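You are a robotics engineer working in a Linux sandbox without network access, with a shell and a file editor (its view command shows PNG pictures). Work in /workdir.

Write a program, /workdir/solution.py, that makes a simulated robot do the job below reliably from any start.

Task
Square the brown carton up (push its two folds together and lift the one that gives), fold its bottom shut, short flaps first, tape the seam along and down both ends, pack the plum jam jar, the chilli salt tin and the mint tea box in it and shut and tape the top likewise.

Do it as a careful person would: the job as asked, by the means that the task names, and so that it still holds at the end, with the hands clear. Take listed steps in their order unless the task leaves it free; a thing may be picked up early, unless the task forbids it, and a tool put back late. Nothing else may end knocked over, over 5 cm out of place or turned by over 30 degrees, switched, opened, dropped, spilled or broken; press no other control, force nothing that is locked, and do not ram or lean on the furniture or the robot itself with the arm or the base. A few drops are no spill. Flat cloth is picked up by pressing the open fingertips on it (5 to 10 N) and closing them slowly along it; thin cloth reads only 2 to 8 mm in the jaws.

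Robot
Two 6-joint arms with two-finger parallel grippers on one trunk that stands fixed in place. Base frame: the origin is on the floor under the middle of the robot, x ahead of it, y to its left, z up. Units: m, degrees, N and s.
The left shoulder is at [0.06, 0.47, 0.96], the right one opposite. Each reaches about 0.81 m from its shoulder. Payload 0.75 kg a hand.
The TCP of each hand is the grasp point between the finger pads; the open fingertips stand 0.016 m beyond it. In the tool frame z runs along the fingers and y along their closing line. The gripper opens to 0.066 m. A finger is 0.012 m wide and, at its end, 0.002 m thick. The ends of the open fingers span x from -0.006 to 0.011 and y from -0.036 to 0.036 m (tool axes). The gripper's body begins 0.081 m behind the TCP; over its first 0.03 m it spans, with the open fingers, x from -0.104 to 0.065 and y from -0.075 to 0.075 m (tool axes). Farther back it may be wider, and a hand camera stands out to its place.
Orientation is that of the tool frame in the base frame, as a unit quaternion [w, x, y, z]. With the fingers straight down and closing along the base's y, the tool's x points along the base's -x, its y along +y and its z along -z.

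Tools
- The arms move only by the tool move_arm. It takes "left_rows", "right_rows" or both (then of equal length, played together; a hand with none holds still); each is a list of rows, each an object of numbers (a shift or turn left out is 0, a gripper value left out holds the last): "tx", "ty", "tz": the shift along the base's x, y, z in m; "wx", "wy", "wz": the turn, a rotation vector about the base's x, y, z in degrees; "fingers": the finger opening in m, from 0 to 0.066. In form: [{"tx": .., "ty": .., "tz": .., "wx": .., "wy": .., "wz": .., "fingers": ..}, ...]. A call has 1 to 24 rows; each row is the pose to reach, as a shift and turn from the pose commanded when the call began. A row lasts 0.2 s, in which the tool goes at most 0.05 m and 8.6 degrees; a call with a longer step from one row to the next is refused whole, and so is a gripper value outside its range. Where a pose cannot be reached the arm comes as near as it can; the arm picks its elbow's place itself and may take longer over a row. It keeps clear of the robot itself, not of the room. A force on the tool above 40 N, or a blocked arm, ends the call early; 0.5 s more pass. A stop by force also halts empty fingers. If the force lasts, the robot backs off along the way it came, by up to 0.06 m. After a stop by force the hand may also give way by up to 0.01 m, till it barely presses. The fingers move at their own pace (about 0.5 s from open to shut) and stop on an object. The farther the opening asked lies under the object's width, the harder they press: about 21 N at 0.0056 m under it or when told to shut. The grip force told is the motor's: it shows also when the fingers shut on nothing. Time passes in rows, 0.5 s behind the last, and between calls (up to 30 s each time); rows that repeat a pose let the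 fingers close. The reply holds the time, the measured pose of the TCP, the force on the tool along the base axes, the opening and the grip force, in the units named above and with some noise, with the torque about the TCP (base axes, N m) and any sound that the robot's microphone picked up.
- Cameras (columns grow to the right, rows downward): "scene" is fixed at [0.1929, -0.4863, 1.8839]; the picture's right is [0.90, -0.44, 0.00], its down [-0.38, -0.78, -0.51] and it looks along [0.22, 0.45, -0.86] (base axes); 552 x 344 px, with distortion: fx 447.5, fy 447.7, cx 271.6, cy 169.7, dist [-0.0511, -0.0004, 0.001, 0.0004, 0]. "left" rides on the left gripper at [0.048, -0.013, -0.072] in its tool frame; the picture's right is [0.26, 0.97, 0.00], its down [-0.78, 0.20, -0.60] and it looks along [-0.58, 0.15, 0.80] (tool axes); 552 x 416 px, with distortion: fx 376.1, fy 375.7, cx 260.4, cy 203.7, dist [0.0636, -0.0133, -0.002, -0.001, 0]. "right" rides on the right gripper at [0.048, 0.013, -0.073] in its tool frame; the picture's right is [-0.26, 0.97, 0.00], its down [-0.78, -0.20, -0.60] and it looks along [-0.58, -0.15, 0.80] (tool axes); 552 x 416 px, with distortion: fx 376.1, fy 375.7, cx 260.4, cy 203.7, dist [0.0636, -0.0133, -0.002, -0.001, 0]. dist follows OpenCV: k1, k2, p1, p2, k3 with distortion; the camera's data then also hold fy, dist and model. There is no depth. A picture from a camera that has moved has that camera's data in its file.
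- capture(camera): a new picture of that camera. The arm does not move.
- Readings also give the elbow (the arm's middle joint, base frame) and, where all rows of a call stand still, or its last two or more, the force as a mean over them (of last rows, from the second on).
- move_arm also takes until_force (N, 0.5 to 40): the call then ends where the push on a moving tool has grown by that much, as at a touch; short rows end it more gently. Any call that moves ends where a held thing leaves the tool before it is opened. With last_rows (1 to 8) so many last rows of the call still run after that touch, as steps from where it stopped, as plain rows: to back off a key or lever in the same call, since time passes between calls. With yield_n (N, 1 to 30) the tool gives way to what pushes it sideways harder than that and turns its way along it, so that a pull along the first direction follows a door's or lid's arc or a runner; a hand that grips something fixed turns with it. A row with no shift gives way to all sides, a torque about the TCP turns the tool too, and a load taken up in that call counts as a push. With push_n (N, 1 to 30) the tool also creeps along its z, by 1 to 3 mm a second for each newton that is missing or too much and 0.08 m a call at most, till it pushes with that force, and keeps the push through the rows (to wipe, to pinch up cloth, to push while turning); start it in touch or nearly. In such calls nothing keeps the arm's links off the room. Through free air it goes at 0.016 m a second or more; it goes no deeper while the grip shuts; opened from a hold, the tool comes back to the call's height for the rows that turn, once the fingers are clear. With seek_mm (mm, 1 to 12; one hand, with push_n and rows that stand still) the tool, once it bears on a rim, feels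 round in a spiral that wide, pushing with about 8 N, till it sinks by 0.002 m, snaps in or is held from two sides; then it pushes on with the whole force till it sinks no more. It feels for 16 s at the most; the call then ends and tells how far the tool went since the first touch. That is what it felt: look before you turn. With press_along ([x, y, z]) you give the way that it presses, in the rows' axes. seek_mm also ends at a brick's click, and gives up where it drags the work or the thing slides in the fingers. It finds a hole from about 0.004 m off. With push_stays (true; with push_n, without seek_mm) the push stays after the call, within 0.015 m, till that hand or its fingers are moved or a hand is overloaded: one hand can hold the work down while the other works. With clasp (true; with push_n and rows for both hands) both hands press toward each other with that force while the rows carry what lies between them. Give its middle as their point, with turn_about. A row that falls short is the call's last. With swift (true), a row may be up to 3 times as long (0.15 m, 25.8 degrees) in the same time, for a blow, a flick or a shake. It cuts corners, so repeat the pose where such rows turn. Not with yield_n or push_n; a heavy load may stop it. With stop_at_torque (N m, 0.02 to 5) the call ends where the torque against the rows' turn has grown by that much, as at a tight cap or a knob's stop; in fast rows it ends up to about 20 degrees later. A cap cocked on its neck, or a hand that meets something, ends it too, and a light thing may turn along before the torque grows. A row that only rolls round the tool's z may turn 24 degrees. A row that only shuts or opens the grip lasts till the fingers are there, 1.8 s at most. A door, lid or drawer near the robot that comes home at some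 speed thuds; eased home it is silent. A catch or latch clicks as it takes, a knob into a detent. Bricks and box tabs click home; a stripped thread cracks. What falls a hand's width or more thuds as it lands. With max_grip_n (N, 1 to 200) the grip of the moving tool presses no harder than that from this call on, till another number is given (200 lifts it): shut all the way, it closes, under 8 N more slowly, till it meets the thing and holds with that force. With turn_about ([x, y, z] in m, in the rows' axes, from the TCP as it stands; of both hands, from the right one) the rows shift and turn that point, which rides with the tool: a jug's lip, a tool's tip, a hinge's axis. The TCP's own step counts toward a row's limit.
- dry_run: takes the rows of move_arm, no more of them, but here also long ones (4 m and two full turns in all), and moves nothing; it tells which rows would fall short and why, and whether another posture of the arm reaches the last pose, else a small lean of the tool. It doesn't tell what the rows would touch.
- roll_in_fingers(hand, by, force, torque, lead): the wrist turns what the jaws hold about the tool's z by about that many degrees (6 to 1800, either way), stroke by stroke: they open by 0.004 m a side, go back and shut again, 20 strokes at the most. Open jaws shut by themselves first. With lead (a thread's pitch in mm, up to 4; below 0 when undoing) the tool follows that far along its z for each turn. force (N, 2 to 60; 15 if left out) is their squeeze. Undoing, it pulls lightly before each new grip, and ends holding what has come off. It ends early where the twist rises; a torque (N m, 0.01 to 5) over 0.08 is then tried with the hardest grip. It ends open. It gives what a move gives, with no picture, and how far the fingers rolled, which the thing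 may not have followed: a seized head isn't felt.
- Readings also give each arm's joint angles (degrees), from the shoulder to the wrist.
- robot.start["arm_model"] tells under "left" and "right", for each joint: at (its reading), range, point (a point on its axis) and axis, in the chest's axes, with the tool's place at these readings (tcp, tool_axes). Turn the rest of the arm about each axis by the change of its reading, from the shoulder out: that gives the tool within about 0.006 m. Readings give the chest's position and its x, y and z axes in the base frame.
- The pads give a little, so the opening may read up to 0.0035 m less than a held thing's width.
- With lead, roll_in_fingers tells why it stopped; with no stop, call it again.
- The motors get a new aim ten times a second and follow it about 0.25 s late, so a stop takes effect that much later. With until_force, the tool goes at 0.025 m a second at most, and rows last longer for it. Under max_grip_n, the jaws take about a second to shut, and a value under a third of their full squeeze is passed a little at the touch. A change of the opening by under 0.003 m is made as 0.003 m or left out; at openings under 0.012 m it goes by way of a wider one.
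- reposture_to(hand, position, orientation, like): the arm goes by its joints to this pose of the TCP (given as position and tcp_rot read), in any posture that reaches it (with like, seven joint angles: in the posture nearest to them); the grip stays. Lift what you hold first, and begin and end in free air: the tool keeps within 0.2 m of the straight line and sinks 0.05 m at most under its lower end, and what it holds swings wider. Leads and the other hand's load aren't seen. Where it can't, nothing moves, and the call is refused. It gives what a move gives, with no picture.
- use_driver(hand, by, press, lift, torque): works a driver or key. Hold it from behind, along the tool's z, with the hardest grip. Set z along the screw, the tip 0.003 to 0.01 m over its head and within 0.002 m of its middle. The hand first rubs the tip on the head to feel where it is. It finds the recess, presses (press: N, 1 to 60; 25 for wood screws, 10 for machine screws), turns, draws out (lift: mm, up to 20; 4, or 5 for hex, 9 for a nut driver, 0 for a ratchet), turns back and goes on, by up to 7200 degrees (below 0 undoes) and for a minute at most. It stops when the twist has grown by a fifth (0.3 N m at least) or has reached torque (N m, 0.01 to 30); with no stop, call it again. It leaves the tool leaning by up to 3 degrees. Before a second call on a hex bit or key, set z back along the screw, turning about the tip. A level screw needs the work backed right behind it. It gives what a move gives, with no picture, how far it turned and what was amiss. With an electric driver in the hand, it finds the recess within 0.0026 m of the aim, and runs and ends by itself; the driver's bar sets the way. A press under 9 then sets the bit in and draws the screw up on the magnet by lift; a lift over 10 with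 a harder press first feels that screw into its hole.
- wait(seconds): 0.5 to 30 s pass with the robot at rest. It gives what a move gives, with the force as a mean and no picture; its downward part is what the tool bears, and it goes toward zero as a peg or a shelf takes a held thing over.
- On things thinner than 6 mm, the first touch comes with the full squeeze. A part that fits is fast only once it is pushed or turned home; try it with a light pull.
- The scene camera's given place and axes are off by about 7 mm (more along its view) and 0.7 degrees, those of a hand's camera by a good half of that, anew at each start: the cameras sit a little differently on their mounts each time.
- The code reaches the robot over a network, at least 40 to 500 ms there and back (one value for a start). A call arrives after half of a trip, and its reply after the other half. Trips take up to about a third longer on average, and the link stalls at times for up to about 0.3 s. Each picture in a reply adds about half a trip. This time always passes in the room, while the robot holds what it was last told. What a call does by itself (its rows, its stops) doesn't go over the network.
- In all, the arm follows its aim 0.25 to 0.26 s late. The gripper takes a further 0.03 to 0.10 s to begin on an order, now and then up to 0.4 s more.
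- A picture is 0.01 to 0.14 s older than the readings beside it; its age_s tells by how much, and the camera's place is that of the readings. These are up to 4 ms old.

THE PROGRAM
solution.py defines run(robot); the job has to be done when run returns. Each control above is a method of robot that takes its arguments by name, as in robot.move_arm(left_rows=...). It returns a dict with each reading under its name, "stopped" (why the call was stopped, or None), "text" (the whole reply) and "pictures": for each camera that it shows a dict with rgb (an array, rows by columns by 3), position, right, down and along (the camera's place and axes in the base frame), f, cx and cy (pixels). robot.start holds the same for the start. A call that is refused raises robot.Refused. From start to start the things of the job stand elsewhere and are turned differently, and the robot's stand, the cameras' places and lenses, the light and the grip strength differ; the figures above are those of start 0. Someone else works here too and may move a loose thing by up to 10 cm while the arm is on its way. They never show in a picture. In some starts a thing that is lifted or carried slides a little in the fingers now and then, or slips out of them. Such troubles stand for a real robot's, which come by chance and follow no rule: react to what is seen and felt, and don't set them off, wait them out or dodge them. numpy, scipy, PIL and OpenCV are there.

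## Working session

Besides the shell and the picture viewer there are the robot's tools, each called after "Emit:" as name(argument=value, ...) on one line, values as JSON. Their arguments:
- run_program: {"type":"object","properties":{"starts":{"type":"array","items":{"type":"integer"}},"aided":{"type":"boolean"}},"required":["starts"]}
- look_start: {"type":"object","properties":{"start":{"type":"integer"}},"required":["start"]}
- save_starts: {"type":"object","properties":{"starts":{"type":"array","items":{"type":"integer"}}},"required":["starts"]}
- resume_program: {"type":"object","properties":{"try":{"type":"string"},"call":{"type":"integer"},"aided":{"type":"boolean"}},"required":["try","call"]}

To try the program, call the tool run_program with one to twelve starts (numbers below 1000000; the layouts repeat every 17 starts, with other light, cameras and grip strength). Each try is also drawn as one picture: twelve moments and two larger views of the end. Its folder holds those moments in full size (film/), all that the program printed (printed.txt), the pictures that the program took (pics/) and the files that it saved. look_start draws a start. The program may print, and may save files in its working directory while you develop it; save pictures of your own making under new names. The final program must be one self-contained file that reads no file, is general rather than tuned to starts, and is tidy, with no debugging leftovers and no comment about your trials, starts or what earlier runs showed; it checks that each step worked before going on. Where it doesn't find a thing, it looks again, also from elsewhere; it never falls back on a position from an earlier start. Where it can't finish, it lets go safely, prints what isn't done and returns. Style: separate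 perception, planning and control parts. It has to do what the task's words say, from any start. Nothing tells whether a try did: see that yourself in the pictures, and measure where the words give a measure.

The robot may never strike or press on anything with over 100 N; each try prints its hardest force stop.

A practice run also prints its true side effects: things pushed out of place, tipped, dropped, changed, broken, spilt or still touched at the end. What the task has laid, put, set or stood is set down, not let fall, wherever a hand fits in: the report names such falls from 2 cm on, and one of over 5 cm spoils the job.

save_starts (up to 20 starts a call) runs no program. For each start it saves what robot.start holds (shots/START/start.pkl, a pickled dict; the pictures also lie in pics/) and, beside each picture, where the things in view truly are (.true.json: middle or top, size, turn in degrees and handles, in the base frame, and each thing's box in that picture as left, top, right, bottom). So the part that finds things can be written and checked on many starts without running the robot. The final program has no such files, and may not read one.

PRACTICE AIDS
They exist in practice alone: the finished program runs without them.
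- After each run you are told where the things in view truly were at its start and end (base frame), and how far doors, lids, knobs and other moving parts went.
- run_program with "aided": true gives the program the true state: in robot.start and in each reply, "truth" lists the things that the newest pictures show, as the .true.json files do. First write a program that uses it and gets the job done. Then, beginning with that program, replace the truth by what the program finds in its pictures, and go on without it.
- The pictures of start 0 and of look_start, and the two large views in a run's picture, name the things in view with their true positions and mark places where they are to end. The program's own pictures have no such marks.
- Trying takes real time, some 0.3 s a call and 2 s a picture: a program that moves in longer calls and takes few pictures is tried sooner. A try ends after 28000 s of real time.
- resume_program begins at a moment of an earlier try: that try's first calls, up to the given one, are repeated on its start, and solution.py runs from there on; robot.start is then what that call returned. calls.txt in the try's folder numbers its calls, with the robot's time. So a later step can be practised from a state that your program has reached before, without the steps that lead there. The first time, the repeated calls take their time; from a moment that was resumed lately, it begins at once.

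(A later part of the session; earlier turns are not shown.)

```bash
cd /workdir; cat dev/bot.py
```

```text
import os, sys, time, pickle
np.set_printoptions(precision=4,suppress=True,linewidth=200)
FRIC=V(.2,.7,.4,.2,.14,.33); KP=V(100,265,227,25,50,12)
def sag(h,q):
    p,R,pts,ax=fk(h,q,True); R2=Rz(-SIDE[h]*q[0])@Ry(q[1]); fore=unit(pts[3]-pts[2])
    lever=np.array([0*p,1.13*R2[:,2]+.12*R2[:,0]+.52*fore+.2*R[:,2],.53*fore+.1*R[:,2],.64*R[:,2]-.06*R[:,0],.33*R[:,2]-.04*R[:,0],0*p])
    return (ax*np.cross(lever,V(0,0,1))).sum(1)
def ik_near(h,p,R,q0):
    best=None
    for flip in (False,True):
        q=ik(h,p,R,flip)
        if q is None: return None
        q[[3,5]]+=360*np.round((q0-q)[[3,5]]/360)
        if best is None or np.abs(q-q0).sum()<np.abs(best-q0).sum(): best=q
    return best
def tip(p,R): return np.asarray(p)-0.016*R[:,2]
class Unreach(Exception): pass
class Bot:
    def __init__(s, robot, dq=None, state=None):
        s.r=robot; s.last=robot.start; s.log=[]; s.truth={}
        s.dq=dq or {h:np.zeros(6) for h in SIDE}; s.cmd={}; s.q={}; s.dir={}; s.bias={}; s.load={h:(0,V(0,0,0)) for h in SIDE}
        for h in SIDE:
            q=q6(s.last,h); s.cmd[h]=fk(h,q+sag(h,q)); s.q[h]=q+s.dq[h]; s.dir[h]=np.zeros(6); s.bias[h]=np.zeros(6)
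        if state:
            L=pickle.load(open(f'/workdir/runs/{state}/log.pkl','rb'))
            k=min(range(len(L)),key=lambda i:abs(L[i].get('t',-9)-s.last['t'])); s.__dict__.update(L[k]['state'])
            for r in L[:k+1]:
                for t in r.get('truth') or []: s.truth[t['name']]=t
        s.keep(robot.start)
    def keep(s,r):
        for t in r.get('truth') or []: s.truth[t['name']]=t
        s.log.append({k:v for k,v in r.items() if k!='pictures'}|{'cmd':dict(s.cmd),'state':{k:dict(getattr(s,k)) for k in ('cmd','q','dir','bias','dq','load')},'pics':{c:{a:b for a,b in p.items() if a!='rgb'} for c,p in r.get('pictures',{}).items()}})
    def save(s): pickle.dump(s.log,open('log.pkl','wb'))
    def qt(s,h): return q6(s.last,h)+s.dq[h]
    def pose(s,h):
        q=q6(s.last,h); p,R=fk(h,q+s.dq[h]); p0,R0=fk(h,q)
        return p-p0+s.last[h+'_position'],R
    def tipp(s,h): p,R=s.pose(h); return p+.016*R[:,2]
    def goal(s,h): return fk(h,s.q[h])
    def force(s,h): return np.array(s.last[h+'_contact_force'])
    def cap(s,c='scene'):
        r=s.r.capture(camera=c); s.keep(r); return r['pictures'][c]
    def aim(s,h,q,d,F=None):
        w,c=s.load[h]; p,R=fk(h,q); f=V(0,0,w); W=np.r_[f,np.cross(R@c,f)]
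        if F is not None: W+=np.r_[F,np.cross(R@s.at[h],F)]
        return fk(h,q-s.dq[h]+sag(h,q)+FRIC*d+s.bias[h]+np.degrees(jac(h,q).T@W/KP))
    def path(s, paths, speed=0.035, turn=7, F={}, **kw):
        """paths: hand -> list of (p,R,fingers), all of one length; F: force to exert at the end"""
        cur={h:s.goal(h) for h in paths}; rows={h:[] for h in paths}; Q=dict(s.q); D=dict(s.dir)
        for k in range(len(next(iter(paths.values())))):
            n=1; S={}
            for h in paths:
                p,R,f=paths[h][k]; p0,R0=cur[h]
                p=p0 if p is None else np.asarray(p,float); R=R0 if R is None else R
                w=logR(R@R0.T); S[h]=(p0,R0,p-p0,w,f); cur[h]=(p,R)
                n=max(n,int(np.ceil(np.linalg.norm(p-p0)/speed)),int(np.ceil(np.linalg.norm(w)/turn)))
            for h,(p0,R0,d,w,f) in S.items():
                for i in range(1,n+1):
                    q=ik_near(h,p0+d*i/n,rv(w*i/n)@R0,Q[h])
                    if q is None or (q-s.dq[h]<QLO).any() or (q-s.dq[h]>QHI).any(): raise Unreach(f'{h} {p0+d*i/n} {q}')
                    D[h]=np.clip(D[h]+(q-Q[h])/.15,-1,1); Q[h]=q
                    rows[h].append((*s.aim(h,q,D[h],F.get(h)),f,q,D[h]))
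        if type(s.r).__name__=='Mock': check(s,rows)
        return s.play(rows,**kw)
    def play(s,rows,**kw):
        out={h:[] for h in rows}; prev={h:s.cmd[h] for h in rows}
        for k in range(len(next(iter(rows.values())))):
            n=max(int(np.ceil(max(np.linalg.norm(rows[h][k][0]-prev[h][0])/.048,np.linalg.norm(logR(rows[h][k][1]@prev[h][1].T))/8.3,.1))) for h in rows)
            for h in rows:
                p,R,*rest=rows[h][k]; p0,R0=prev[h]; w=logR(R@R0.T)
                out[h]+=[(p0+(p-p0)*i/n,rv(w*i/n)@R0,*rest) for i in range(1,n+1)]; prev[h]=(p,R)
        rows=out; N=len(next(iter(rows.values()))); i=0
        while i<N:
            j=min(N,i+24)
            for h in rows:
                while any(np.linalg.norm(logR(r[1]@s.cmd[h][1].T))>170 for r in rows[h][i:j]): j-=1
            a={}
            for h in rows:
                p0,R0=s.cmd[h]; a[h+'_rows']=[]
                for p,R,f,*_ in rows[h][i:j]:
                    row=dict(zip(['tx','ty','tz','wx','wy','wz'],map(float,np.r_[p-p0,logR(R@R0.T)])))
                    if f is not None: row['fingers']=float(f)
                    a[h+'_rows'].append(row)
            s.last=s.r.move_arm(**a,**kw)
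            for h in rows: r=rows[h][j-1]; s.cmd[h]=r[:2]; s.q[h]=r[3]; s.dir[h]=r[4]
            odd=[l[:170] for l in s.last['text'].split('\n') if not l.startswith(('left_','right_','chest','t:','left joints','right joints','stops so'))]
            if odd: print('   !',s.last['t'],odd)
            if 'out of reach' in s.last['text']: s.keep(s.last); raise Unreach('arm')
            if s.last['stopped']:
                for h in rows: s.cmd[h]=(V(*s.last[h+'_position']),quat2R(s.last[h+'_tcp_rot'])); s.q[h]=s.qt(h)
            s.keep(s.last)
            if s.last['stopped'] and not kw.get('until_force'): raise RuntimeError('stopped')
            if s.last['stopped']: break
            i=j
        return s.last
    def settle(s,*hands,tol=.0015,n=3):
        for _ in range(n):
            rows={}
            for h in hands:
                if np.linalg.norm(s.pose(h)[0]-s.goal(h)[0])<tol: continue
                e=s.q[h]-s.qt(h); big=np.abs(e)>.06; back=big&(e*s.dir[h]<0)
                s.dir[h]=np.where(big,np.sign(e),s.dir[h]); s.bias[h]=s.bias[h]+np.where(big,e,0)*.8
                rows[h]=[(*s.aim(h,s.q[h],s.dir[h]),None,s.q[h],s.dir[h])]
            if not rows: break
            s.play(rows)
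    def go(s,h,p=None,R=None,f=None,**kw): return s.path({h:[(p,R,f)]},**kw)
    def by(s,h,d,f=None,**kw): return s.go(h,s.goal(h)[0]+d,None,f,**kw)
    def go2(s,l,r,**kw): return s.path({'left':[l],'right':[r]},**kw)
    def wait(s,t): s.last=s.r.wait(seconds=t); s.keep(s.last); return s.last
    def place(s,h,p,R,flip=False,q=None):
        q=ik(h,p,R,flip) if q is None else q
        s.bias[h]=np.zeros(6); d=np.sign(q-s.q[h]); p,R=s.aim(h,q,d); x,y,z,w=Rot.from_matrix(R).as_quat()
        s.last=s.r.reposture_to(hand=h,position=[float(a) for a in p],orientation=[float(w),float(x),float(y),float(z)],like=[float(a) for a in np.insert(q,2,0)])
        s.cmd[h]=(p,R); s.q[h]=q; s.dir[h]=d; s.keep(s.last); return s.last
    def show(s,tag,*hands,c=None):
        o=f"{tag} t={s.last['t']:.0f}"
        for h in hands:
            o+=f" | {h[0]} tip{np.round(s.tipp(h),3)} e{np.round((s.pose(h)[0]-s.goal(h)[0])*1e3).astype(int)} F{np.round(s.force(h)).astype(int)}"
        print(o,'' if c is None else s.carton(c))
    def carton(s,flaps=False):
        T={t['name']:t for t in s.log[-1].get('truth') or []}
        c=T.get('brown carton',{})
        w=[t['now'] if 'back' not in n else round(180-t['now'],1) for n,t in T.items() if n.endswith('wall')]
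        o=f"C{c.get('centre')} yaw {c.get('yaw')} tilt {c.get('tilt')} wall {w[:1]}"
        if flaps: o+=' '+' '.join(''.join(w[0] for w in n.split()[2:4])+':%.0f'%t['now'] for n,t in sorted(T.items()) if 'flap' in n)
        return o
DQ9={'left':V(0.43,0.39,-0.44,-2.41,0.92,-4.7),'right':V(0.69,-0.02,-0.01,-2.63,1.1,0.12)}
def guarded(f):
    def run(robot):
        S={}
        try: f(robot,S)
        except Exception:
            import traceback; T=traceback.format_exc().split('\n'); print([l.strip()[-30:] for l in T if 'File' in l],T[-2])
        if 'b' in S: S['b'].save()
    return run
Z=V(0,0,1); L,R='left','right'
def gunR(s,lam):
    c,n=np.cos(np.radians(lam)),np.sin(np.radians(lam)); x=-Z*c-s*n; y=-s*c+Z*n
    return np.column_stack([x,y,np.cross(x,y)])
def view(h,target,direction,dist,up=Z):
    """tool pose whose camera looks at target along direction, between the open fingers"""
    a=unit(V(-.62,.13*SIDE[h],.78)); c=V(.048,-.013*SIDE[h],-.072)
    R=frame(direction,x=up)@frame(a,x=V(1,0,0)).T
    return np.asarray(target)-dist*unit(direction)-R@c,R
def news(b):
    print('   ',[ (n,{k:v for k,v in t.items() if k not in('name','box')}) for n,t in {t['name']:t for t in b.log[-1].get('truth') or []}.items() if 'tape' in n])
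INP=V(-.1985,.033,-.005); INR=Ry(-51)@DOWN@Rz(180)
def GT(o,G): return (o+G@INP,G@INR,0.)
def gunpath(b,pts,s,n=1,**kw):
    return b.path({L:[GT(o,gunR(s,l)) for o,l in pts]},**kw)
def claspR(h,phi,beta=52):
    s=SIDE[h]; u=Ry(phi)@Z; b=np.radians(beta); return frame(-(np.sin(b)*u+np.cos(b)*V(0,s,0)),x=u)
def clasp(c,phi,gap,A=np.eye(3),sh=0,f=.066):
    """both tools on the short walls of a carton whose middle is c"""
    o={}
    for h in SIDE:
        Rr=A@claspR(h,phi); o[h]=(tip(c+A@V(0,SIDE[h]*(.109+gap),0),Rr),Rr,f)
    return o
def run2(b,seq,**kw): return b.path({h:[o[h] for o in seq] for h in SIDE},**kw)
def pinch(c,T,f,A=np.eye(3),back=0,up=0,phi={'left':-62,'right':-62}):
    o={}
    for h in SIDE:
        Rr=A@Ry(T+phi[h])@DOWN; o[h]=(c+A@Ry(T)@V(-.1095,SIDE[h]*.107,0)-back*Rr[:,2]+up*Z,Rr,f)
    return o
def boxpts(x0,x1,y0,y1,z0,z1,d=9):
    g=np.stack(np.meshgrid(*[np.linspace(a,b,max(2,int(abs(b-a)/d)+2)) for a,b in((x0,x1),(y0,y1),(z0,z1))],indexing='ij'),-1).reshape(-1,3)
    return g[(np.isin(g[:,0],(x0,x1)).astype(int)+np.isin(g[:,1],(y0,y1))+np.isin(g[:,2],(z0,z1)))>=2]
FING=np.array([[x,y,z] for z in np.arange(16,-79,-6.) for x in np.linspace(np.interp(-z,[-16,50],[-3,-28]),np.interp(-z,[-16,35,45],[6,18,28]),4) for y in (np.interp(-z,[-16,50],[0,5]),np.interp(-z,[-16,28,45],[2,22,26]))])
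PARTS={'rail':boxpts(-20,20,-78,78,-100,-78),'cam':boxpts(45,66,-21,21,-94,-72),'bump':boxpts(-120,-65,-25,25,-143,-98),'mount':boxpts(-65,45,-20,20,-110,-90),'wrist':boxpts(-30,30,-32,32,-215,-100)}
def handpts(h,p,R,f,q=None):
    o={k:v+(V(0,-13*SIDE[h],0) if k=='cam' else 0) for k,v in PARTS.items()}
    F=FING+V(0,f*500,0); F=np.r_[F,F*V(1,-1,1)]; o['finger']=F[F[:,2]<-6]; o['tip']=F[F[:,2]>=-6]
    o={k:p+v@R.T/1e3 for k,v in o.items()}
    if q is not None:
        pts=fk(h,q,True)[2]; a=frame(pts[3]-pts[2],x=V(0,0,1.)+V(1e-3,0,0)); o['fore']=pts[2]+boxpts(-30,30,-30,30,0,300,25)@a.T/1e3
    return o
def boxdist(P,B):
    c,A,hs=B[:3]; d=np.abs((P-c)@A)-hs
    return np.linalg.norm(np.maximum(d,0),axis=1)+np.minimum(d.max(1),0)
def panels(c,T,th=90,fl={}):
    """boxes of a carton: middle c, axes T (tube axis, left, front to back)"""
    o=[]; s=Rx(-th+180)@V(0,1,0)*V(1,1,1); s=V(0,-np.cos(np.radians(th)),np.sin(np.radians(th))); X=V(1,0,0); Y=V(0,1,0); ns=np.cross(s,X)*-1
    ns=V(0,s[2],-s[1])
    for n,m,t,out,w,hh in(('f',-.075*s,Y,-Z,.105,.0485),('b',.075*s,Y,Z,.105,.0485),('l',.105*Y,s,ns,.075,.0445),('r',-.105*Y,s,-ns,.075,.0445)):
        o.append((c+T@m,T@np.column_stack([X,t,out]),V(hh,w,.002),n))
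        for e,sg in(('b',-1),('t',1)):
            a=np.radians(fl.get(n+e,0)); d=sg*X*np.cos(a)-out*np.sin(a)
            o.append((c+T@(m+sg*hh*X+.0375*d),T@np.column_stack([d,t,np.cross(d,t)]),V(.0375,w-.003,.002),n+e))
    return o
I3=np.eye(3)
ROOM=[(V(.6,0,.69),I3,V(.6,1,.05),'table'),(V(0,0,.733),I3,V(.18,.6,.1),'platform')]
def things(b):
    o=[]
    for n,t in b.truth.items():
        if n.endswith(('jar','tin','box')): o.append((V(*t['centre']),Rz(t['yaw']),V(.027,.027,.033),n[-3:]))
        if n.endswith('gun'):
            G=Rz(t['yaw']); g=V(*t['centre'])+G@V(.1415,-.0505,0)
            o+=[(g+G@V(-.1075,.0605,0),G,V(.052,.052,.03),'roll'),(g+G@V(-.23,.0335,0),G,V(.065,.012,.018),'handle'),(g+G@V(-.03,.01,0),G,V(.045,.025,.03),'nose')]
    return o
def check(s,rows):
    worst={}
    for k in range(len(next(iter(rows.values())))):
        H={}
        for h in SIDE:
            q=rows[h][k][3] if h in rows else s.q[h]
            if h in rows and rows[h][k][2] is not None: s.f[h]=rows[h][k][2]
            H[h]=handpts(h,*fk(h,q),s.f[h],q)
            if s.load[h][0]>3.5 and h=='left': p,Rr=fk(h,q); G=Rr@INR.T; H[h]['gun']=gunpts(p-G@INP,G)
        for h in rows:
            for n,P in H[h].items():
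                if n=='tip' and not s.tips: continue
                for B in ROOM+s.obst:
                    d=boxdist(P,B).min()
                    if d<worst.get((h[0],n,B[3]),.004): worst[h[0],n,B[3]]=d
        a,c=(np.concatenate(list(H[h].values())) for h in SIDE); d=cKDTree(a).query(c,distance_upper_bound=.03)[0].min()
        if d<worst.get(('l','r','hands'),.015): worst['l','r','hands']=d
    if worst: print('MOCK: t=%.0f line %d close'%(s.last['t'],[f.lineno for f in traceback.extract_stack() if f.name=='run' and 'solution' in f.filename][-1]),' '.join('%s-%s-%s:%.0f'%(*k,v*1e3) for k,v in worst.items()))
from scipy.spatial import cKDTree
import traceback
Bot.at={'left':V(0,0,0),'right':V(0,0,0)}; Bot.obst=[]; Bot.tips=False; Bot.f={'left':0,'right':0}
def cpose(b):
    T={n[13:]:t for n,t in {t['name']:t for t in b.log[-1]['truth']}.items() if n.startswith('brown carton ')}
    return {k:t.get('centre') for k,t in T.items()}
def fpt(hinge,out,a,r,off=.004):
    a=np.radians(a); return hinge+r*(Z*np.cos(a)-out*np.sin(a))+off*(out*np.cos(a)+Z*np.sin(a))
def flaps(b,e='bottom'):
    T={t['name']:t for t in b.log[-1].get('truth') or []}
    return ' '.join(n.split()[2][0]+':%.0f'%t['now'] for n,t in sorted(T.items()) if e+' flap' in n)
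def pickgun(b,flip=None):
    g=b.truth['red tape gun']; A=Rz(g['yaw']); hp=V(*g['handles'][0]); Rr=A@Ry(-25)@DOWN@Rz(180); p=hp+A@V(.04,0,0); p[2]=.7665
    if flip is not None: b.place(L,p-.06*Rr[:,2]+.2*Z,Rr,flip)
    b.go(L,p+.14*Z,Rr,.045); b.go(L,p+.045*Z,Rr,.045); b.settle(L)
    b.go(L,p,Rr,.045,speed=.012); b.settle(L); b.go(L,None,None,0.); b.wait(.5)
    b.load[L]=(4,V(.05,0,.06)); b.by(L,V(0,0,.08),speed=.008); b.by(L,V(0,0,.16),speed=.02)
def gunpts(o,G):
    P=np.r_[boxpts(-295,-170,22,45,-17,17),[[-107.5+52*np.cos(a),60.5+52*np.sin(a),z] for a in np.arange(0,6.3,.2) for z in(-25,0,25)],[[x,y,-28] for x,y in np.r_[np.linspace((-185,20),(0,-10),15),np.linspace((-185,75),(-60,75),10),np.linspace((-60,75),(0,10),8)]]]
    return o+P@G.T/1e3
def jgo(b,h,p,R,f=None,lift=0,**kw):
    q0=b.q[h]; q1=min((ik(h,p,R,fl) for fl in (0,1)),key=lambda q:abs(q[4]-q0[4])+1e3*(q[4]*q0[4]<0)); n=int(np.abs(q1-q0).max()/5)+1
    P=[fk(h,q0+(q1-q0)*i/n) for i in range(1,n+1)]
    return b.path({h:[(p+lift*np.sin(np.pi*(i+1)/n)*Z,R,f) for i,(p,R) in enumerate(P)]},**kw)
def gunstate(b,c,A):
    g=b.truth['red tape gun']; C=A.T@(V(*g['centre'])-c)*1e3; H=A.T@(V(*g['handles'][0])-c)*1e3; d=H-C
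    lam=np.degrees(np.arctan2(d[1],d[2]))-10.3; G=gunR(V(0,1,0),lam); o=C+G@V(141.5,-50.5,0)
    return f"roller {o[1:].round()} n {C[0]:.0f}/{H[0]:.0f} lean {lam:.0f} F {(A.T@b.force(L)).round()} w {b.last['left_gripper_width']*1e3:.1f}"
def inhand(b):
    global INP,INR
    b.cap(); g=b.truth['red tape gun']; p,Rr=b.pose(L); y=-Rr[:,1]; d=V(*g['centre'])-V(*g['handles'][0]); x=unit(d-y*(d@y)); G=np.column_stack([x,y,np.cross(x,y)])
    o=V(*g['centre'])+G@V(.1415,-.0505,0)
    if type(b.r).__name__=='Mock': return
    INP=G.T@(p-o); INR=G.T@Rr; print('inhand',INP,'rel %.1f'%np.degrees(np.arcsin(INR[0,2])),'yaw %.1f'%np.degrees(np.arcsin(unit(d)@y)-.179))
def rollerread(b,c,A):
    p,Rr=b.pose(L); G=Rr@INR.T; return (A.T@(p-G@INP-c)*1e3).round()
def putgun(b,centre,yaw):
    A=Rz(yaw); o=V(*centre)+A@V(.1415,-.0505,0); Rr=A@Ry(-25)@DOWN@Rz(180); p=o+A@V(-.1985,.033,0); p[2]=.7665
    jgo(b,L,p+V(.02,0,.28),Rr); b.go(L,p+A@V(.02,0,.11),Rr); b.settle(L)
    b.go(L,p+A@V(.008,0,.05),Rr,speed=.008); b.load[L]=(2,V(0,0,0)); b.go(L,p,Rr,speed=.006); b.load[L]=(0,V(0,0,0)); b.go(L,p,Rr); b.settle(L)
    b.cap(); print('gun',b.truth['red tape gun'])
    b.go(L,None,None,.045); b.by(L,V(0,0,.05),speed=.012); b.by(L,V(0,0,.1)); b.cap(); print('gun',b.truth['red tape gun'])
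def clasp(c,T,gap,A=np.eye(3),g=None,f=.066):
    o={}
    for h in SIDE:
        be,ph,ro=g[h]; Rr=A@claspR(h,ph+T,be)@Rz(ro); o[h]=(tip(c+A@V(0,SIDE[h]*(.109+gap),0),Rr),Rr,f)
    return o
def jgo2(b,o,bulge={},**kw):
    Q={h:min((ik(h,*o[h][:2],fl) for fl in (0,1)),key=lambda q:q[4]*b.q[h][4]<0) for h in o}; n=int(max(np.abs(Q[h]-b.q[h]).max() for h in o)/6)+1
    return b.path({h:[(p+np.sin(np.pi*i/n)*bulge.get(h,0*Z),R,o[h][2]) for i in range(1,n+1) for p,R in [fk(h,b.q[h]+(Q[h]-b.q[h])*i/n)]] for h in o},turn=8,**kw)
def over(c,A,T,be,gap,pv=(50,-20,180)):
    u=Ry(-T)@Z; b=np.radians(be); RL=A@frame(-(np.cos(b)*V(0,1,0)+np.sin(b)*u),y=-Ry(-T)@V(1,0,0)); RR=A@claspR(R,pv[1],pv[0])@Rz(pv[2])
    return {L:(tip(c+A@V(0,.109+gap+.004*abs(np.sin(b)),0),RL),RL,.066),R:(tip(c-A@V(0,.111+gap,0),RR),RR,0.)}
def nostop(b):
    if b.last['stopped']: raise RuntimeError('stopped')
def flipseq(c0,pv,y0=-45,y1=-25,ce=V(.375,.02,0),ye=-45,cm=V(.37,.01,0)):
    A,B,E=Rz(y0),Rz(y1),Rz(ye); a=V(c0[0],c0[1],0)
    S=[(a+.97*Z,A,0,30,.035),(a+.85*Z,A,0,30,.016),(a+.85*Z,A,0,30,.001),((a+cm)/2+.85*Z,Rz((y0+y1)/2),0,24,.001),(cm+.85*Z,B,0,10,.001),(cm+.875*Z,B,0,8,.001)]
    S+=[(cm+z*Z,B,T,be,.001) for T,be,z in ((20,5,.895),(45,0,.9),(90,0,.9),(135,0,.89),(160,-3,.875),(180,-6,.845),(180,-11,.8075))]
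    S+=[(cm+.8075*Z,B,180,-30,.001),((cm+ce)/2+.8075*Z,Rz((y1+ye)/2),180,-35,.001),(ce+.8075*Z,E,180,-35,.001),(ce+.81*Z,E,180,-35,.014),(ce+.87*Z,E,180,-35,.025),(ce+.94*Z,E,180,-35,.035)]
    return [(over(*s,pv),s) for s in S]
def flipseq(c0,pv,y0=-45,y1=-35,ce=V(.375,.04,0),ye=-40,cm=V(.37,.03,0),pe=None):
    A,B,E=Rz(y0),Rz(y1),Rz(ye); a=V(c0[0],c0[1],0); pe=pe or pv
    S=[(a+.97*Z,A,0,25,.03,pv),(a+.85*Z,A,0,14,.014,pv),(a+.85*Z,A,0,12,.001,pv),(a+.875*Z,A,0,10,.001,pv)]
    S+=[(cm+z*Z,B,T,be,.001,pv) for T,be,z in ((20,5,.895),(45,0,.9),(70,0,.9),(90,0,.9),(112,0,.895),(135,0,.89),(160,-3,.88),(180,-6,.85))]
    S+=[(ce+.825*Z,E,180,-10,.001,pe),(ce+.806*Z,E,180,-12,.001,pe),(ce+.808*Z,E,180,-20,.012,pe),(ce+.87*Z,E,180,-25,.025,pe),(ce+.94*Z,E,180,-30,.035,pe)]
    return [(over(*s),s) for s in S]
def splay(b,c,A):
    def sp(a,r=.06,up=0):
        o={}
        for h in SIDE:
            s=SIDE[h]; out=A@V(-s,0,0); Rr=A@(Ry(-18)@Rx(-5) if h==L else Rx(20)@Ry(8))@DOWN
            o[h]=(tip(fpt(c+out*.077+A@V(0,0,.0485+up),out,a,r,-.007),Rr),Rr,0)
        return o
    def ss(a,r=.055,up=0):
        o={}
        for h in SIDE:
            s=SIDE[h]; out=A@V(0,s,0); Rr=A@Ry(-10 if h==L else 0)@DOWN
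            o[h]=(tip(fpt(c+out*.107+A@V(0,0,.0445+up),out,a,r,-.004),Rr),Rr,0)
        return o
    for h,v in ss(18,up=.07).items(): b.place(h,*v[:2])
    run2(b,[ss(18,up=.07),ss(18)]); b.settle(L,R); b.obst=[]
    run2(b,[ss(a) for a in np.linspace(0,-65,5)],speed=.01); b.cap(); print(flaps(b,'top'),b.carton())
    run2(b,[ss(a) for a in np.linspace(-40,0,4)],speed=.015); run2(b,[ss(0,up=.05)])
    run2(b,[sp(15,up=.05),sp(15)]); b.settle(L,R)
    run2(b,[sp(a) for a in np.linspace(0,-65,5)],speed=.01); b.cap(); print(flaps(b,'top'),b.carton())
    run2(b,[sp(a) for a in np.linspace(-40,0,4)],speed=.015); run2(b,[sp(0,up=.06)]); b.cap(); print(flaps(b,'top'),b.carton())
def cnow(b,c,A):
    b.cap(); T={k:V(*v) for k,v in cpose(b).items() if v}
    if type(b.r).__name__=='Mock' or not all(k+' wall' in T for k in ('left','right')): return c,A
    d=T['left wall']-T['right wall']; return (T['left wall']+T['right wall'])/2,Rz(np.degrees(np.arctan2(-d[0],d[1])))
def pack(b,c,A,name,l,t,grip):
    it=b.truth[name]; top=it['foot_top_z'][1]; az=(it['yaw']+45)%90-45; p=V(*it['centre'][:2],top-.010); hold=p[2]-.744
    Rr=Rz(az)@Ry(-t)@DOWN; ob=b.obst; b.obst=ob+[x for x in things(b) if x[3]!=name[-3:]]
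    b.go(R,V(*p[:2],.97),Rz(az)@Ry(-max(t,15))@DOWN,.066); b.go(R,p+.045*Z,Rr); b.settle(R); b.go(R,p,Rr,speed=.012); b.go(R,None,None,0.,max_grip_n=grip)
    f0=b.force(R); b.load[R]=(1,V(0,0,0)); b.go(R,p+.05*Z,Rr,speed=.012); print(name,'w %.4f g %.1f'%(b.last['right_gripper_width'],b.last['right_grip_force']),b.force(R))
    Q=lambda t:A@Rz(90)@Ry(-t)@DOWN; W=lambda l,z:V(*(c+A@V(0,l,0))[:2],z); z0=(.748 if abs(l)>.03 else .7445)+hold
    b.go(R,V(*p[:2],.94+hold),Rz(az)@Ry(-max(t,15))@DOWN); b.go(R,W(-.15,.935+hold),Q(max(t,15))); b.go(R,W(min(l,-.03),.93+hold),Q(max(t,10)))
    b.go(R,W(l,z0+.08),Q(t),speed=.02); b.settle(R); b.go(R,W(l,z0+.015),Q(t),speed=.012); b.settle(R); b.load[R]=(0,V(0,0,0)); b.go(R,W(l,z0),Q(t),speed=.005); b.show('  down',R)
    b.go(R,None,None,.066); b.go(R,W(l,z0+.085),Q(t),speed=.015); b.go(R,W(min(l,-.03),.95),Q(max(t,15))); b.go(R,W(-.15,.98),Q(20)); b.obst=ob; b.cap(); it=b.truth[name]; print('  ',(A.T@(V(*it['centre'])-c)*1e3).round(),it['foot_top_z'],it['tilt'],b.carton())
def closeU(b,c,A,a0,end,lean=0):
    W=lambda *a:c+A@V(*a); s=A[:,1]; n=A[:,0]; N=.022
    def tell(t): b.cap(); print(t,flaps(b,end),b.carton()[:36],[(A.T@b.force(h)).round() for h in SIDE],[(A.T@(b.tipp(h)-c)*1e3).round() for h in SIDE])
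    RR=A@Rx(lean)@DOWN; RL=A@Rx(-42)@Rz(-90)@DOWN
    def sf(a,rl,rr,off=.002,up=0):
        return {L:(tip(fpt(W(N,.107,.0445+up),s,a,rl,off+.003),RL),RL,0),R:(fpt(W(N,-.107,.0445+up),-s,a,rr,off)-RR@V(0,-.033,.016),RR,.066)}
    o=sf(a0,.055,.055,.016,.04)
    for h in SIDE: b.place(h,*o[h][:2])
    run2(b,[o,sf(a0,.055,.055,.014)]); b.settle(L,R); b.obst=[p for p in b.obst if p[3] not in('lb','rb')]
    run2(b,[sf(a,np.interp(a,[30,90],[.055,.04]),np.interp(a,[30,80],[.055,.066])) for a in np.linspace(a0,80,8)],speed=.012); tell('80')
    hold=(tip(W(N,0,.037),RR),RR,.066)
    run2(b,[{L:sf(103,.04,.07)[L],R:hold}],speed=.005); b.settle(R); b.wait(2); tell('over')
    b.obst=[]; b.by(L,.03*s+.03*Z); b.by(L,.04*s+.07*Z); tell('left off')
    def lf(h,a,r=.05,off=.005,t=38,up=0,l=-30):
        out=-SIDE[h]*n; Rr=A@Rx(l)@Ry(-SIDE[h]*t)@DOWN
        return (tip(fpt(c+out*.077+V(0,0,.0485+up),out,a,r,off),Rr),Rr,0)
    b.go(L,W(-.13,.13,.16),A@Rx(-38)@Ry(-20)@Rz(-45)@DOWN); b.go(L,*lf(L,a0,.055,.025,up=.03)); b.go(L,*lf(L,a0,.055,.012)); b.settle(L)
    b.path({L:[lf(L,a,np.interp(a,[20,60],[.055,.045])) for a in np.linspace(a0,30,4)]},speed=.012); tell('long30')
    b.path({L:[lf(L,a,.045) for a in np.linspace(30,75,4)[1:]]},speed=.012); tell('long75')
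    RU=A@Rx(lean+6)@DOWN; b.go(R,tip(W(N,0,.075),RU),RU,speed=.012); b.go(R,tip(W(N+.01,-.01,.145),A@Rx(24)@DOWN),A@Rx(24)@DOWN,0.)
    b.path({L:[lf(L,a,.05) for a in (82,90)]},speed=.012,F={L:-3*Z}); tell('right off')
    b.go(R,*lf(R,a0,.06,.028,30,.04,18)); b.go(R,*lf(R,a0,.06,.014,30,0,18)); b.settle(R)
    b.path({R:[lf(R,a,.06,t=35,l=12) for a in np.linspace(a0,90,8)]},speed=.012,F={R:-3*Z}); b.wait(8); tell('both')
    run2(b,[{L:lf(L,a,.05),R:lf(R,a,.06,t=35,l=12)} for a in (70,50,30)],speed=.012); tell('released')
def closeU(b,c,A,a0,end,lean=10):
    W=lambda *a:c+A@V(*a); s=A[:,1]; n=A[:,0]; N=.026
    def tell(t): b.cap(); print(t,flaps(b,end),b.carton()[:36],[(A.T@b.force(h)).round() for h in SIDE],[(A.T@(b.tipp(h)-c)*1e3).round() for h in SIDE])
    RR=A@Rx(lean)@Ry(3)@DOWN; RL=A@Rx(-42)@Rz(-90)@DOWN
    def sf(a,r=.052,off=.002,up=0,N=.012):
        return {L:(tip(fpt(W(N,.107,.0445+up),s,a,r,off+.002),RL),RL,0),R:(fpt(W(N,-.107,.0445+up),-s,a,r,off)-RR@V(0,-.033,.016),RR,.066)}
    o=sf(a0,.052,.024,.045)
    for h in SIDE: b.place(h,*o[h][:2])
    run2(b,[o,sf(a0,.052,.022,.03)]); b.settle(L,R); run2(b,[sf(a0,.052,.02)]); b.settle(L,R); b.obst=[p for p in b.obst if p[3] not in('lb','rb')]
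    run2(b,[sf(a) for a in np.linspace(a0,104,10)],speed=.012,F={L:-2*Z,R:-2*Z}); b.wait(2); tell('down')
    far=lambda l,z:(W(N,l,.0445+z)-RR@V(0,.033,.016),RR,.066)
    run2(b,[{L:sf(104,.04,N=-.005)[L],R:far(.046,-.004)}],speed=.008,F={L:-5*Z,R:-3*Z})
    b.go(R,*far(.046,-.014),speed=.005,F={R:-9*Z}); tell('U')
    b.by(L,.03*s+.03*Z); b.by(L,.04*s+.07*Z); tell('left off')
    def lf(h,a,r=.06,off=.005,t=38,up=0,l=-14,at=0):
        out=-SIDE[h]*n; Rr=A@Rx(l)@Ry(-SIDE[h]*t)@DOWN
        return (tip(fpt(c+out*.077+at*s+V(0,0,.0485+up),out,a,r,off),Rr),Rr,0)
    b.go(L,W(-.13,.13,.17),A@Rx(-32)@Ry(-20)@Rz(-45)@DOWN); b.go(L,*lf(L,a0,.06,.028,33,up=.03,at=.02)); b.go(L,*lf(L,a0,.06,.014,33,at=.02)); b.settle(L); b.obst=[p for p in b.obst if p[3]!='fb']
    b.path({L:[lf(L,a,t=33,at=.02) for a in np.linspace(a0,30,5)]},speed=.012); tell('long30')
    b.path({L:[lf(L,a,np.interp(a,[30,60],[.055,.04]),t=36,at=.025) for a in np.linspace(30,75,4)[1:]]},speed=.012,F={L:-3*Z}); tell('long75')
    b.by(R,.04*Z+.012*n-.004*s,speed=.012); b.by(R,.075*Z+.04*n-.04*s,0.); b.path({L:[lf(L,a,.055,t=33,at=.01) for a in (80,90)]},speed=.012,F={L:-7*Z}); tell('right off')
    b.go(R,*lf(R,a0,.06,.03,30,.05,12)); b.go(R,*lf(R,a0,.06,.014,30,0,12)); b.settle(R); b.obst=[]
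    b.path({R:[lf(R,a,.06,t=35,l=12) for a in np.linspace(a0,90,9)]},speed=.012,F={R:-4*Z}); b.wait(8); tell('both')
    run2(b,[{L:lf(L,a,.055,t=33,at=.01),R:lf(R,a,.06,t=35,l=12)} for a in (70,50,30)],speed=.012); tell('released')
```

```bash
cd /workdir; for r in 032 037 052 054; do d=$(ls -d runs/${r}_*|head -1); echo "=== $d"; sed -n '/^@guarded/,$p' $d/solution.py; done
```

```text
=== runs/032_start9
@guarded
def run(robot,S):
    b=S['b']=Bot(robot,DQ9); b.obst=things(b)
    X=.4145; RL=Rx(-20)@DOWN; RR=Rx(15)@DOWN
    b.go2((V(X,.15,.86),RL,0),(V(X,-.13,.86),RR,0))
    P=lambda x,z,y=0:((tip(V(x,.13+y,z),RL),RL,0),(tip(V(x,-.11+y,z),RR),RR,0))
    b.go2(*P(X,.765)); b.settle(L,R); F={L:V(0,0,-4),R:V(0,0,-4)}
    b.go2(*P(X,.751),speed=.005,F=F); b.go2(*P(X+.06,.751,-.02),speed=.008,F=F); b.go2(*P(X+.06,.80)); b.cap()
    c=b.truth['brown carton']; print(b.carton()); A=Rz(c['yaw']+90); O=V(max(c['centre'][0],.465),c['centre'][1],0); W=lambda x,y,z:O+A@V(x,y,z)
    RL=A@Ry(-45)@frame([0,0,-1],x=[0,1,0]); xe=-.1195; yr=-.257; yp=.01
    def hook(p,t=18): RR=A@Rx(t)@DOWN; return (p-RR@V(0,-.025,.016),RR,.05)
    b.go2((tip(W(xe-.008,yp,.80),RL),RL,0),hook(W(-.04,yr-.01,.80)))
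    b.go2((tip(W(xe-.008,yp,.765),RL),RL,0),hook(W(-.04,yr-.01,.765))); b.settle(L,R)
    b.go2((tip(W(xe-.008,yp,.7475),RL),RL,0),hook(W(-.04,yr-.01,.7415)),speed=.006)
    b.by(L,A@V(.010,0,0),speed=.004)
    b.by(L,V(0,0,-.002),F={L:V(0,0,-7)}); b.show('pin',L,c=1)
    def arc(a,h=0):
        c,s=np.cos(np.radians(a)),np.sin(np.radians(a)); t=np.interp(a,[45,100],[18,45]); m=np.radians(min(t-5,90-a)); d=np.interp(a,[30,80],[.0105,.02])
        return hook(W(-.04,-.105-.152*c-.002*s+d*np.sin(m),.747+.152*s-d*np.cos(m)+h),t)
    def push(a): return {R:A@(V(-.3,1,0)+V(0,0,-.6)*min(a/60,1))*np.interp(a,[8,30,60],[5,3,2])}
    b.go(R,*arc(2),speed=.004,F=push(0)); b.show('under',L,R,c=0)
    a=2
    for top in (8,15,30,60,90):
        b.path({R:[arc(k) for k in np.linspace(a,top,4)[1:]]},speed=.006,F=push(top)); a=top
        b.cap(); b.show('a%d'%a,L,R,c=0)
    b.path({R:[arc(k) for k in np.linspace(90,135,8)[1:]]},speed=.01,F={R:V(0,1,-3)}); b.wait(13); b.cap(); b.show('over',L,R,c=0)
    b.by(L,V(0,0,.005)); b.by(L,V(-.018,0,.002),speed=.006); b.by(L,V(-.012,0,.07)); b.cap(); b.show("off",c=0)
    b.path({R:[arc(k) for k in np.linspace(135,78,8)[1:]]},speed=.012); b.by(R,V(0,-.02,.04)); b.cap(); b.show('rel',R,c=0)
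=== runs/037_start9
@guarded
def run(robot,S):
    b=S['b']=Bot(robot,DQ9,'032_start9')
    T=b.truth; c=V(.474,.0655,.819); A=Rz(-2); b.obst=panels(c,A)+things(b); b.f={L:0,R:.05}
    b.go2((V(.29,.14,.89),None,0),(V(.34,-.10,.95),None,.05)); b.go2((V(.29,.178,.88),Ry(-60)@DOWN,.05),(V(.30,-.06,.9),Ry(-50)@DOWN,.05))
    run2(b,[pinch(c,0,.05,A,back=.04)]); b.settle(L,R)
    run2(b,[pinch(c,0,.05,A)],speed=.015); run2(b,[pinch(c,0,0,A)]); b.obst=things(b)
    c1=V(c[0]-.02,.04,.88); c2=V(.34,0,.88)
    run2(b,[pinch(c1,0,0,A)],speed=.02)
    run2(b,[pinch(c1+(c2-c1)*k,90*k,0,A) for k in np.linspace(0,1,10)[1:]])
    c2[2]=.8635; run2(b,[pinch(c2,90,0,A)],speed=.01); ph={L:-100,R:-80}; run2(b,[pinch(c2,90,.03,A),pinch(c2,90,.03,A,phi=ph)]); run2(b,[pinch(c2,90,0,A,phi=ph)]); c3=V(.36,.03,.873)
    run2(b,[pinch(c2+.01*Z,90,0,A,phi=ph),pinch(c3,90,0,Rz(-50),phi=ph)][:1]+[pinch(c2+.01*Z+(c3-c2-.01*Z)*k,90,0,Rz(-2-48*k),phi=ph) for k in np.linspace(0,1,7)[1:]]); A=Rz(-50); c2=c3
    c2[2]=.8625; c=c2
    run2(b,[pinch(c2,90,0,A,phi=ph)],speed=.01); b.obst=[p for p in panels(c,A@Ry(90)) if p[3] not in('lb','rb')]+things(b); c[2]=.864
    run2(b,[pinch(c2,90,.04,A,phi=ph)],speed=.01); b.cap(); b.show('free',c=1); print(cpose(b).get('left wall'),cpose(b).get('right wall'))
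    W=lambda *a:c+A@V(*a)
    def sf(a,r=.05,off=.002):
        o={}
        for h in SIDE:
            s=SIDE[h]; Rr=A@Rx(-s*np.interp(a,[0,90,120,170],[25,18,14,0]))@Ry(-6)@DOWN; o[h]=(tip(fpt(W(.008,s*.107,.0445),A@V(0,s,0),a,np.interp(a,[110,150],[r,.035]),off),Rr),Rr,0)
        return o
    run2(b,[pinch(c2,90,.04,A,up=.03,phi=ph)])
    run2(b,[sf(0,.09,.025),sf(0,.05,.012)]); b.settle(L,R)
    run2(b,[sf(k) for k in np.linspace(0,170,12)[1:]],speed=.02); b.wait(6); b.cap(); print(flaps(b))
    run2(b,[sf(k) for k in np.linspace(170,70,6)[1:]],speed=.02); b.cap(); print(flaps(b),'|',flaps(b,'top'),b.carton())
    def lf(a,r=.062,off=.005):
        o={}
        for h in SIDE:
            s=SIDE[h]; out=A@V(-s,0,0); Rr=A@Ry(-s*np.interp(a,[0,90],[30,35]))@DOWN
            o[h]=(tip(fpt(c+out*.077+V(0,0,.0485),out,a,r,off),Rr),Rr,0)
        return o
    b.go2((W(0,.08,.14),None,0),(W(0,-.08,.14),None,0))
    run2(b,[lf(0,.10,.03)]); run2(b,[lf(0,.062,.012)]); b.settle(L,R); b.obst=things(b)
    run2(b,[lf(k) for k in np.linspace(0,90,8)[1:]],speed=.012,F={L:-3*Z,R:-3*Z}); b.wait(8); b.cap(); b.show('long',L,R); print(flaps(b),'|',flaps(b,'top'),b.carton())
    run2(b,[lf(k) for k in np.linspace(90,30,4)[1:]],speed=.012); b.cap(); print(flaps(b),'|',flaps(b,'top'),b.carton()); print(cpose(b))
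=== runs/052_start9
@guarded
def run(robot,S):
    b=S['b']=Bot(robot,DQ9,'045_start9'); b.f={L:.066,R:.066}
    c=V(.3715,.031,.864); A=Rz(-45); shut=dict(lb=90,rb=90,fb=90,bb=90); pv=(48,-20,270)
    b.obst=panels(c,A@Ry(90),fl=shut)+things(b)
    def tell(t): b.cap(); T=cpose(b); print(t,[(np.round(b.tipp(h),3),int((A.T@b.force(h))[1]),T.get(h+' wall')) for h in SIDE],b.carton()[-32:],b.q[L].round())
    F=lambda A,n=6:{h:-n*SIDE[h]*A[:,1] for h in SIDE}
    c=c-.014*Z
    o=over(c+.13*Z,A,0,30,.03,pv); b.place(L,*o[L][:2]); b.place(R,*o[R][:2],True)
    run2(b,[o,over(c,A,0,30,.016,pv)]); b.settle(L,R)
    run2(b,[over(c,A,0,30,.001,pv)],speed=.006,F=F(A)); b.obst=things(b); c=V(.355,.04,.85)
    run2(b,[over(c,A,0,30,.001,pv)],speed=.006,F=F(A)); tell('moved')
    Q=flipseq(c,pv,y1=-28,cm=V(.365,.03,0),ce=V(.372,.04,0))[2:]
    for k,(o,s) in enumerate(Q):
        run2(b,[o],speed=.01,turn=5,F=F(s[1]) if s[4]<.002 else {})
        if k in (1,5,9,10,11,14): tell(str(s[2:4]))
        if k==1 and type(robot).__name__!='Mock' and b.truth['brown carton']['centre'][2]<.872: return
    print(cpose(b),flaps(b,'top'))
=== runs/054_start9
@guarded
def run(robot,S):
    b=S['b']=Bot(robot,DQ9,'052_start9'); b.f={L:.066,R:0}
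    c=V(.3805,.0345,.7905); A=Rz(-41.5); shut=dict(lt=90,rt=90,ft=90,bt=90); W=lambda *a:c+A@V(*a)
    b.obst=panels(c,A@Ry(90),fl=shut)+things(b)
    b.go2((b.goal(L)[0]+V(-.03,.03,.05),None,0),(b.goal(R)[0]+V(0,0,.05),None,0))
    splay(b,c,A); b.go2((V(.30,.30,1.02),DOWN,.066),(V(.33,-.15,1.0),Ry(-15)@DOWN,.066)); c,A=cnow(b,c,A)
    b.obst=panels(c,A@Ry(90),fl=shut|dict(lb=-20,rb=-20,fb=-20,bb=-20))
    pack(b,c,A,'plum jam jar',.064,25,15); c,A=cnow(b,c,A)
    pack(b,c,A,'mint tea box',-.058,-3,8); c,A=cnow(b,c,A)
    pack(b,c,A,'chilli salt tin',.002,12,12); print(flaps(b,'top')); b.cap(R)
```

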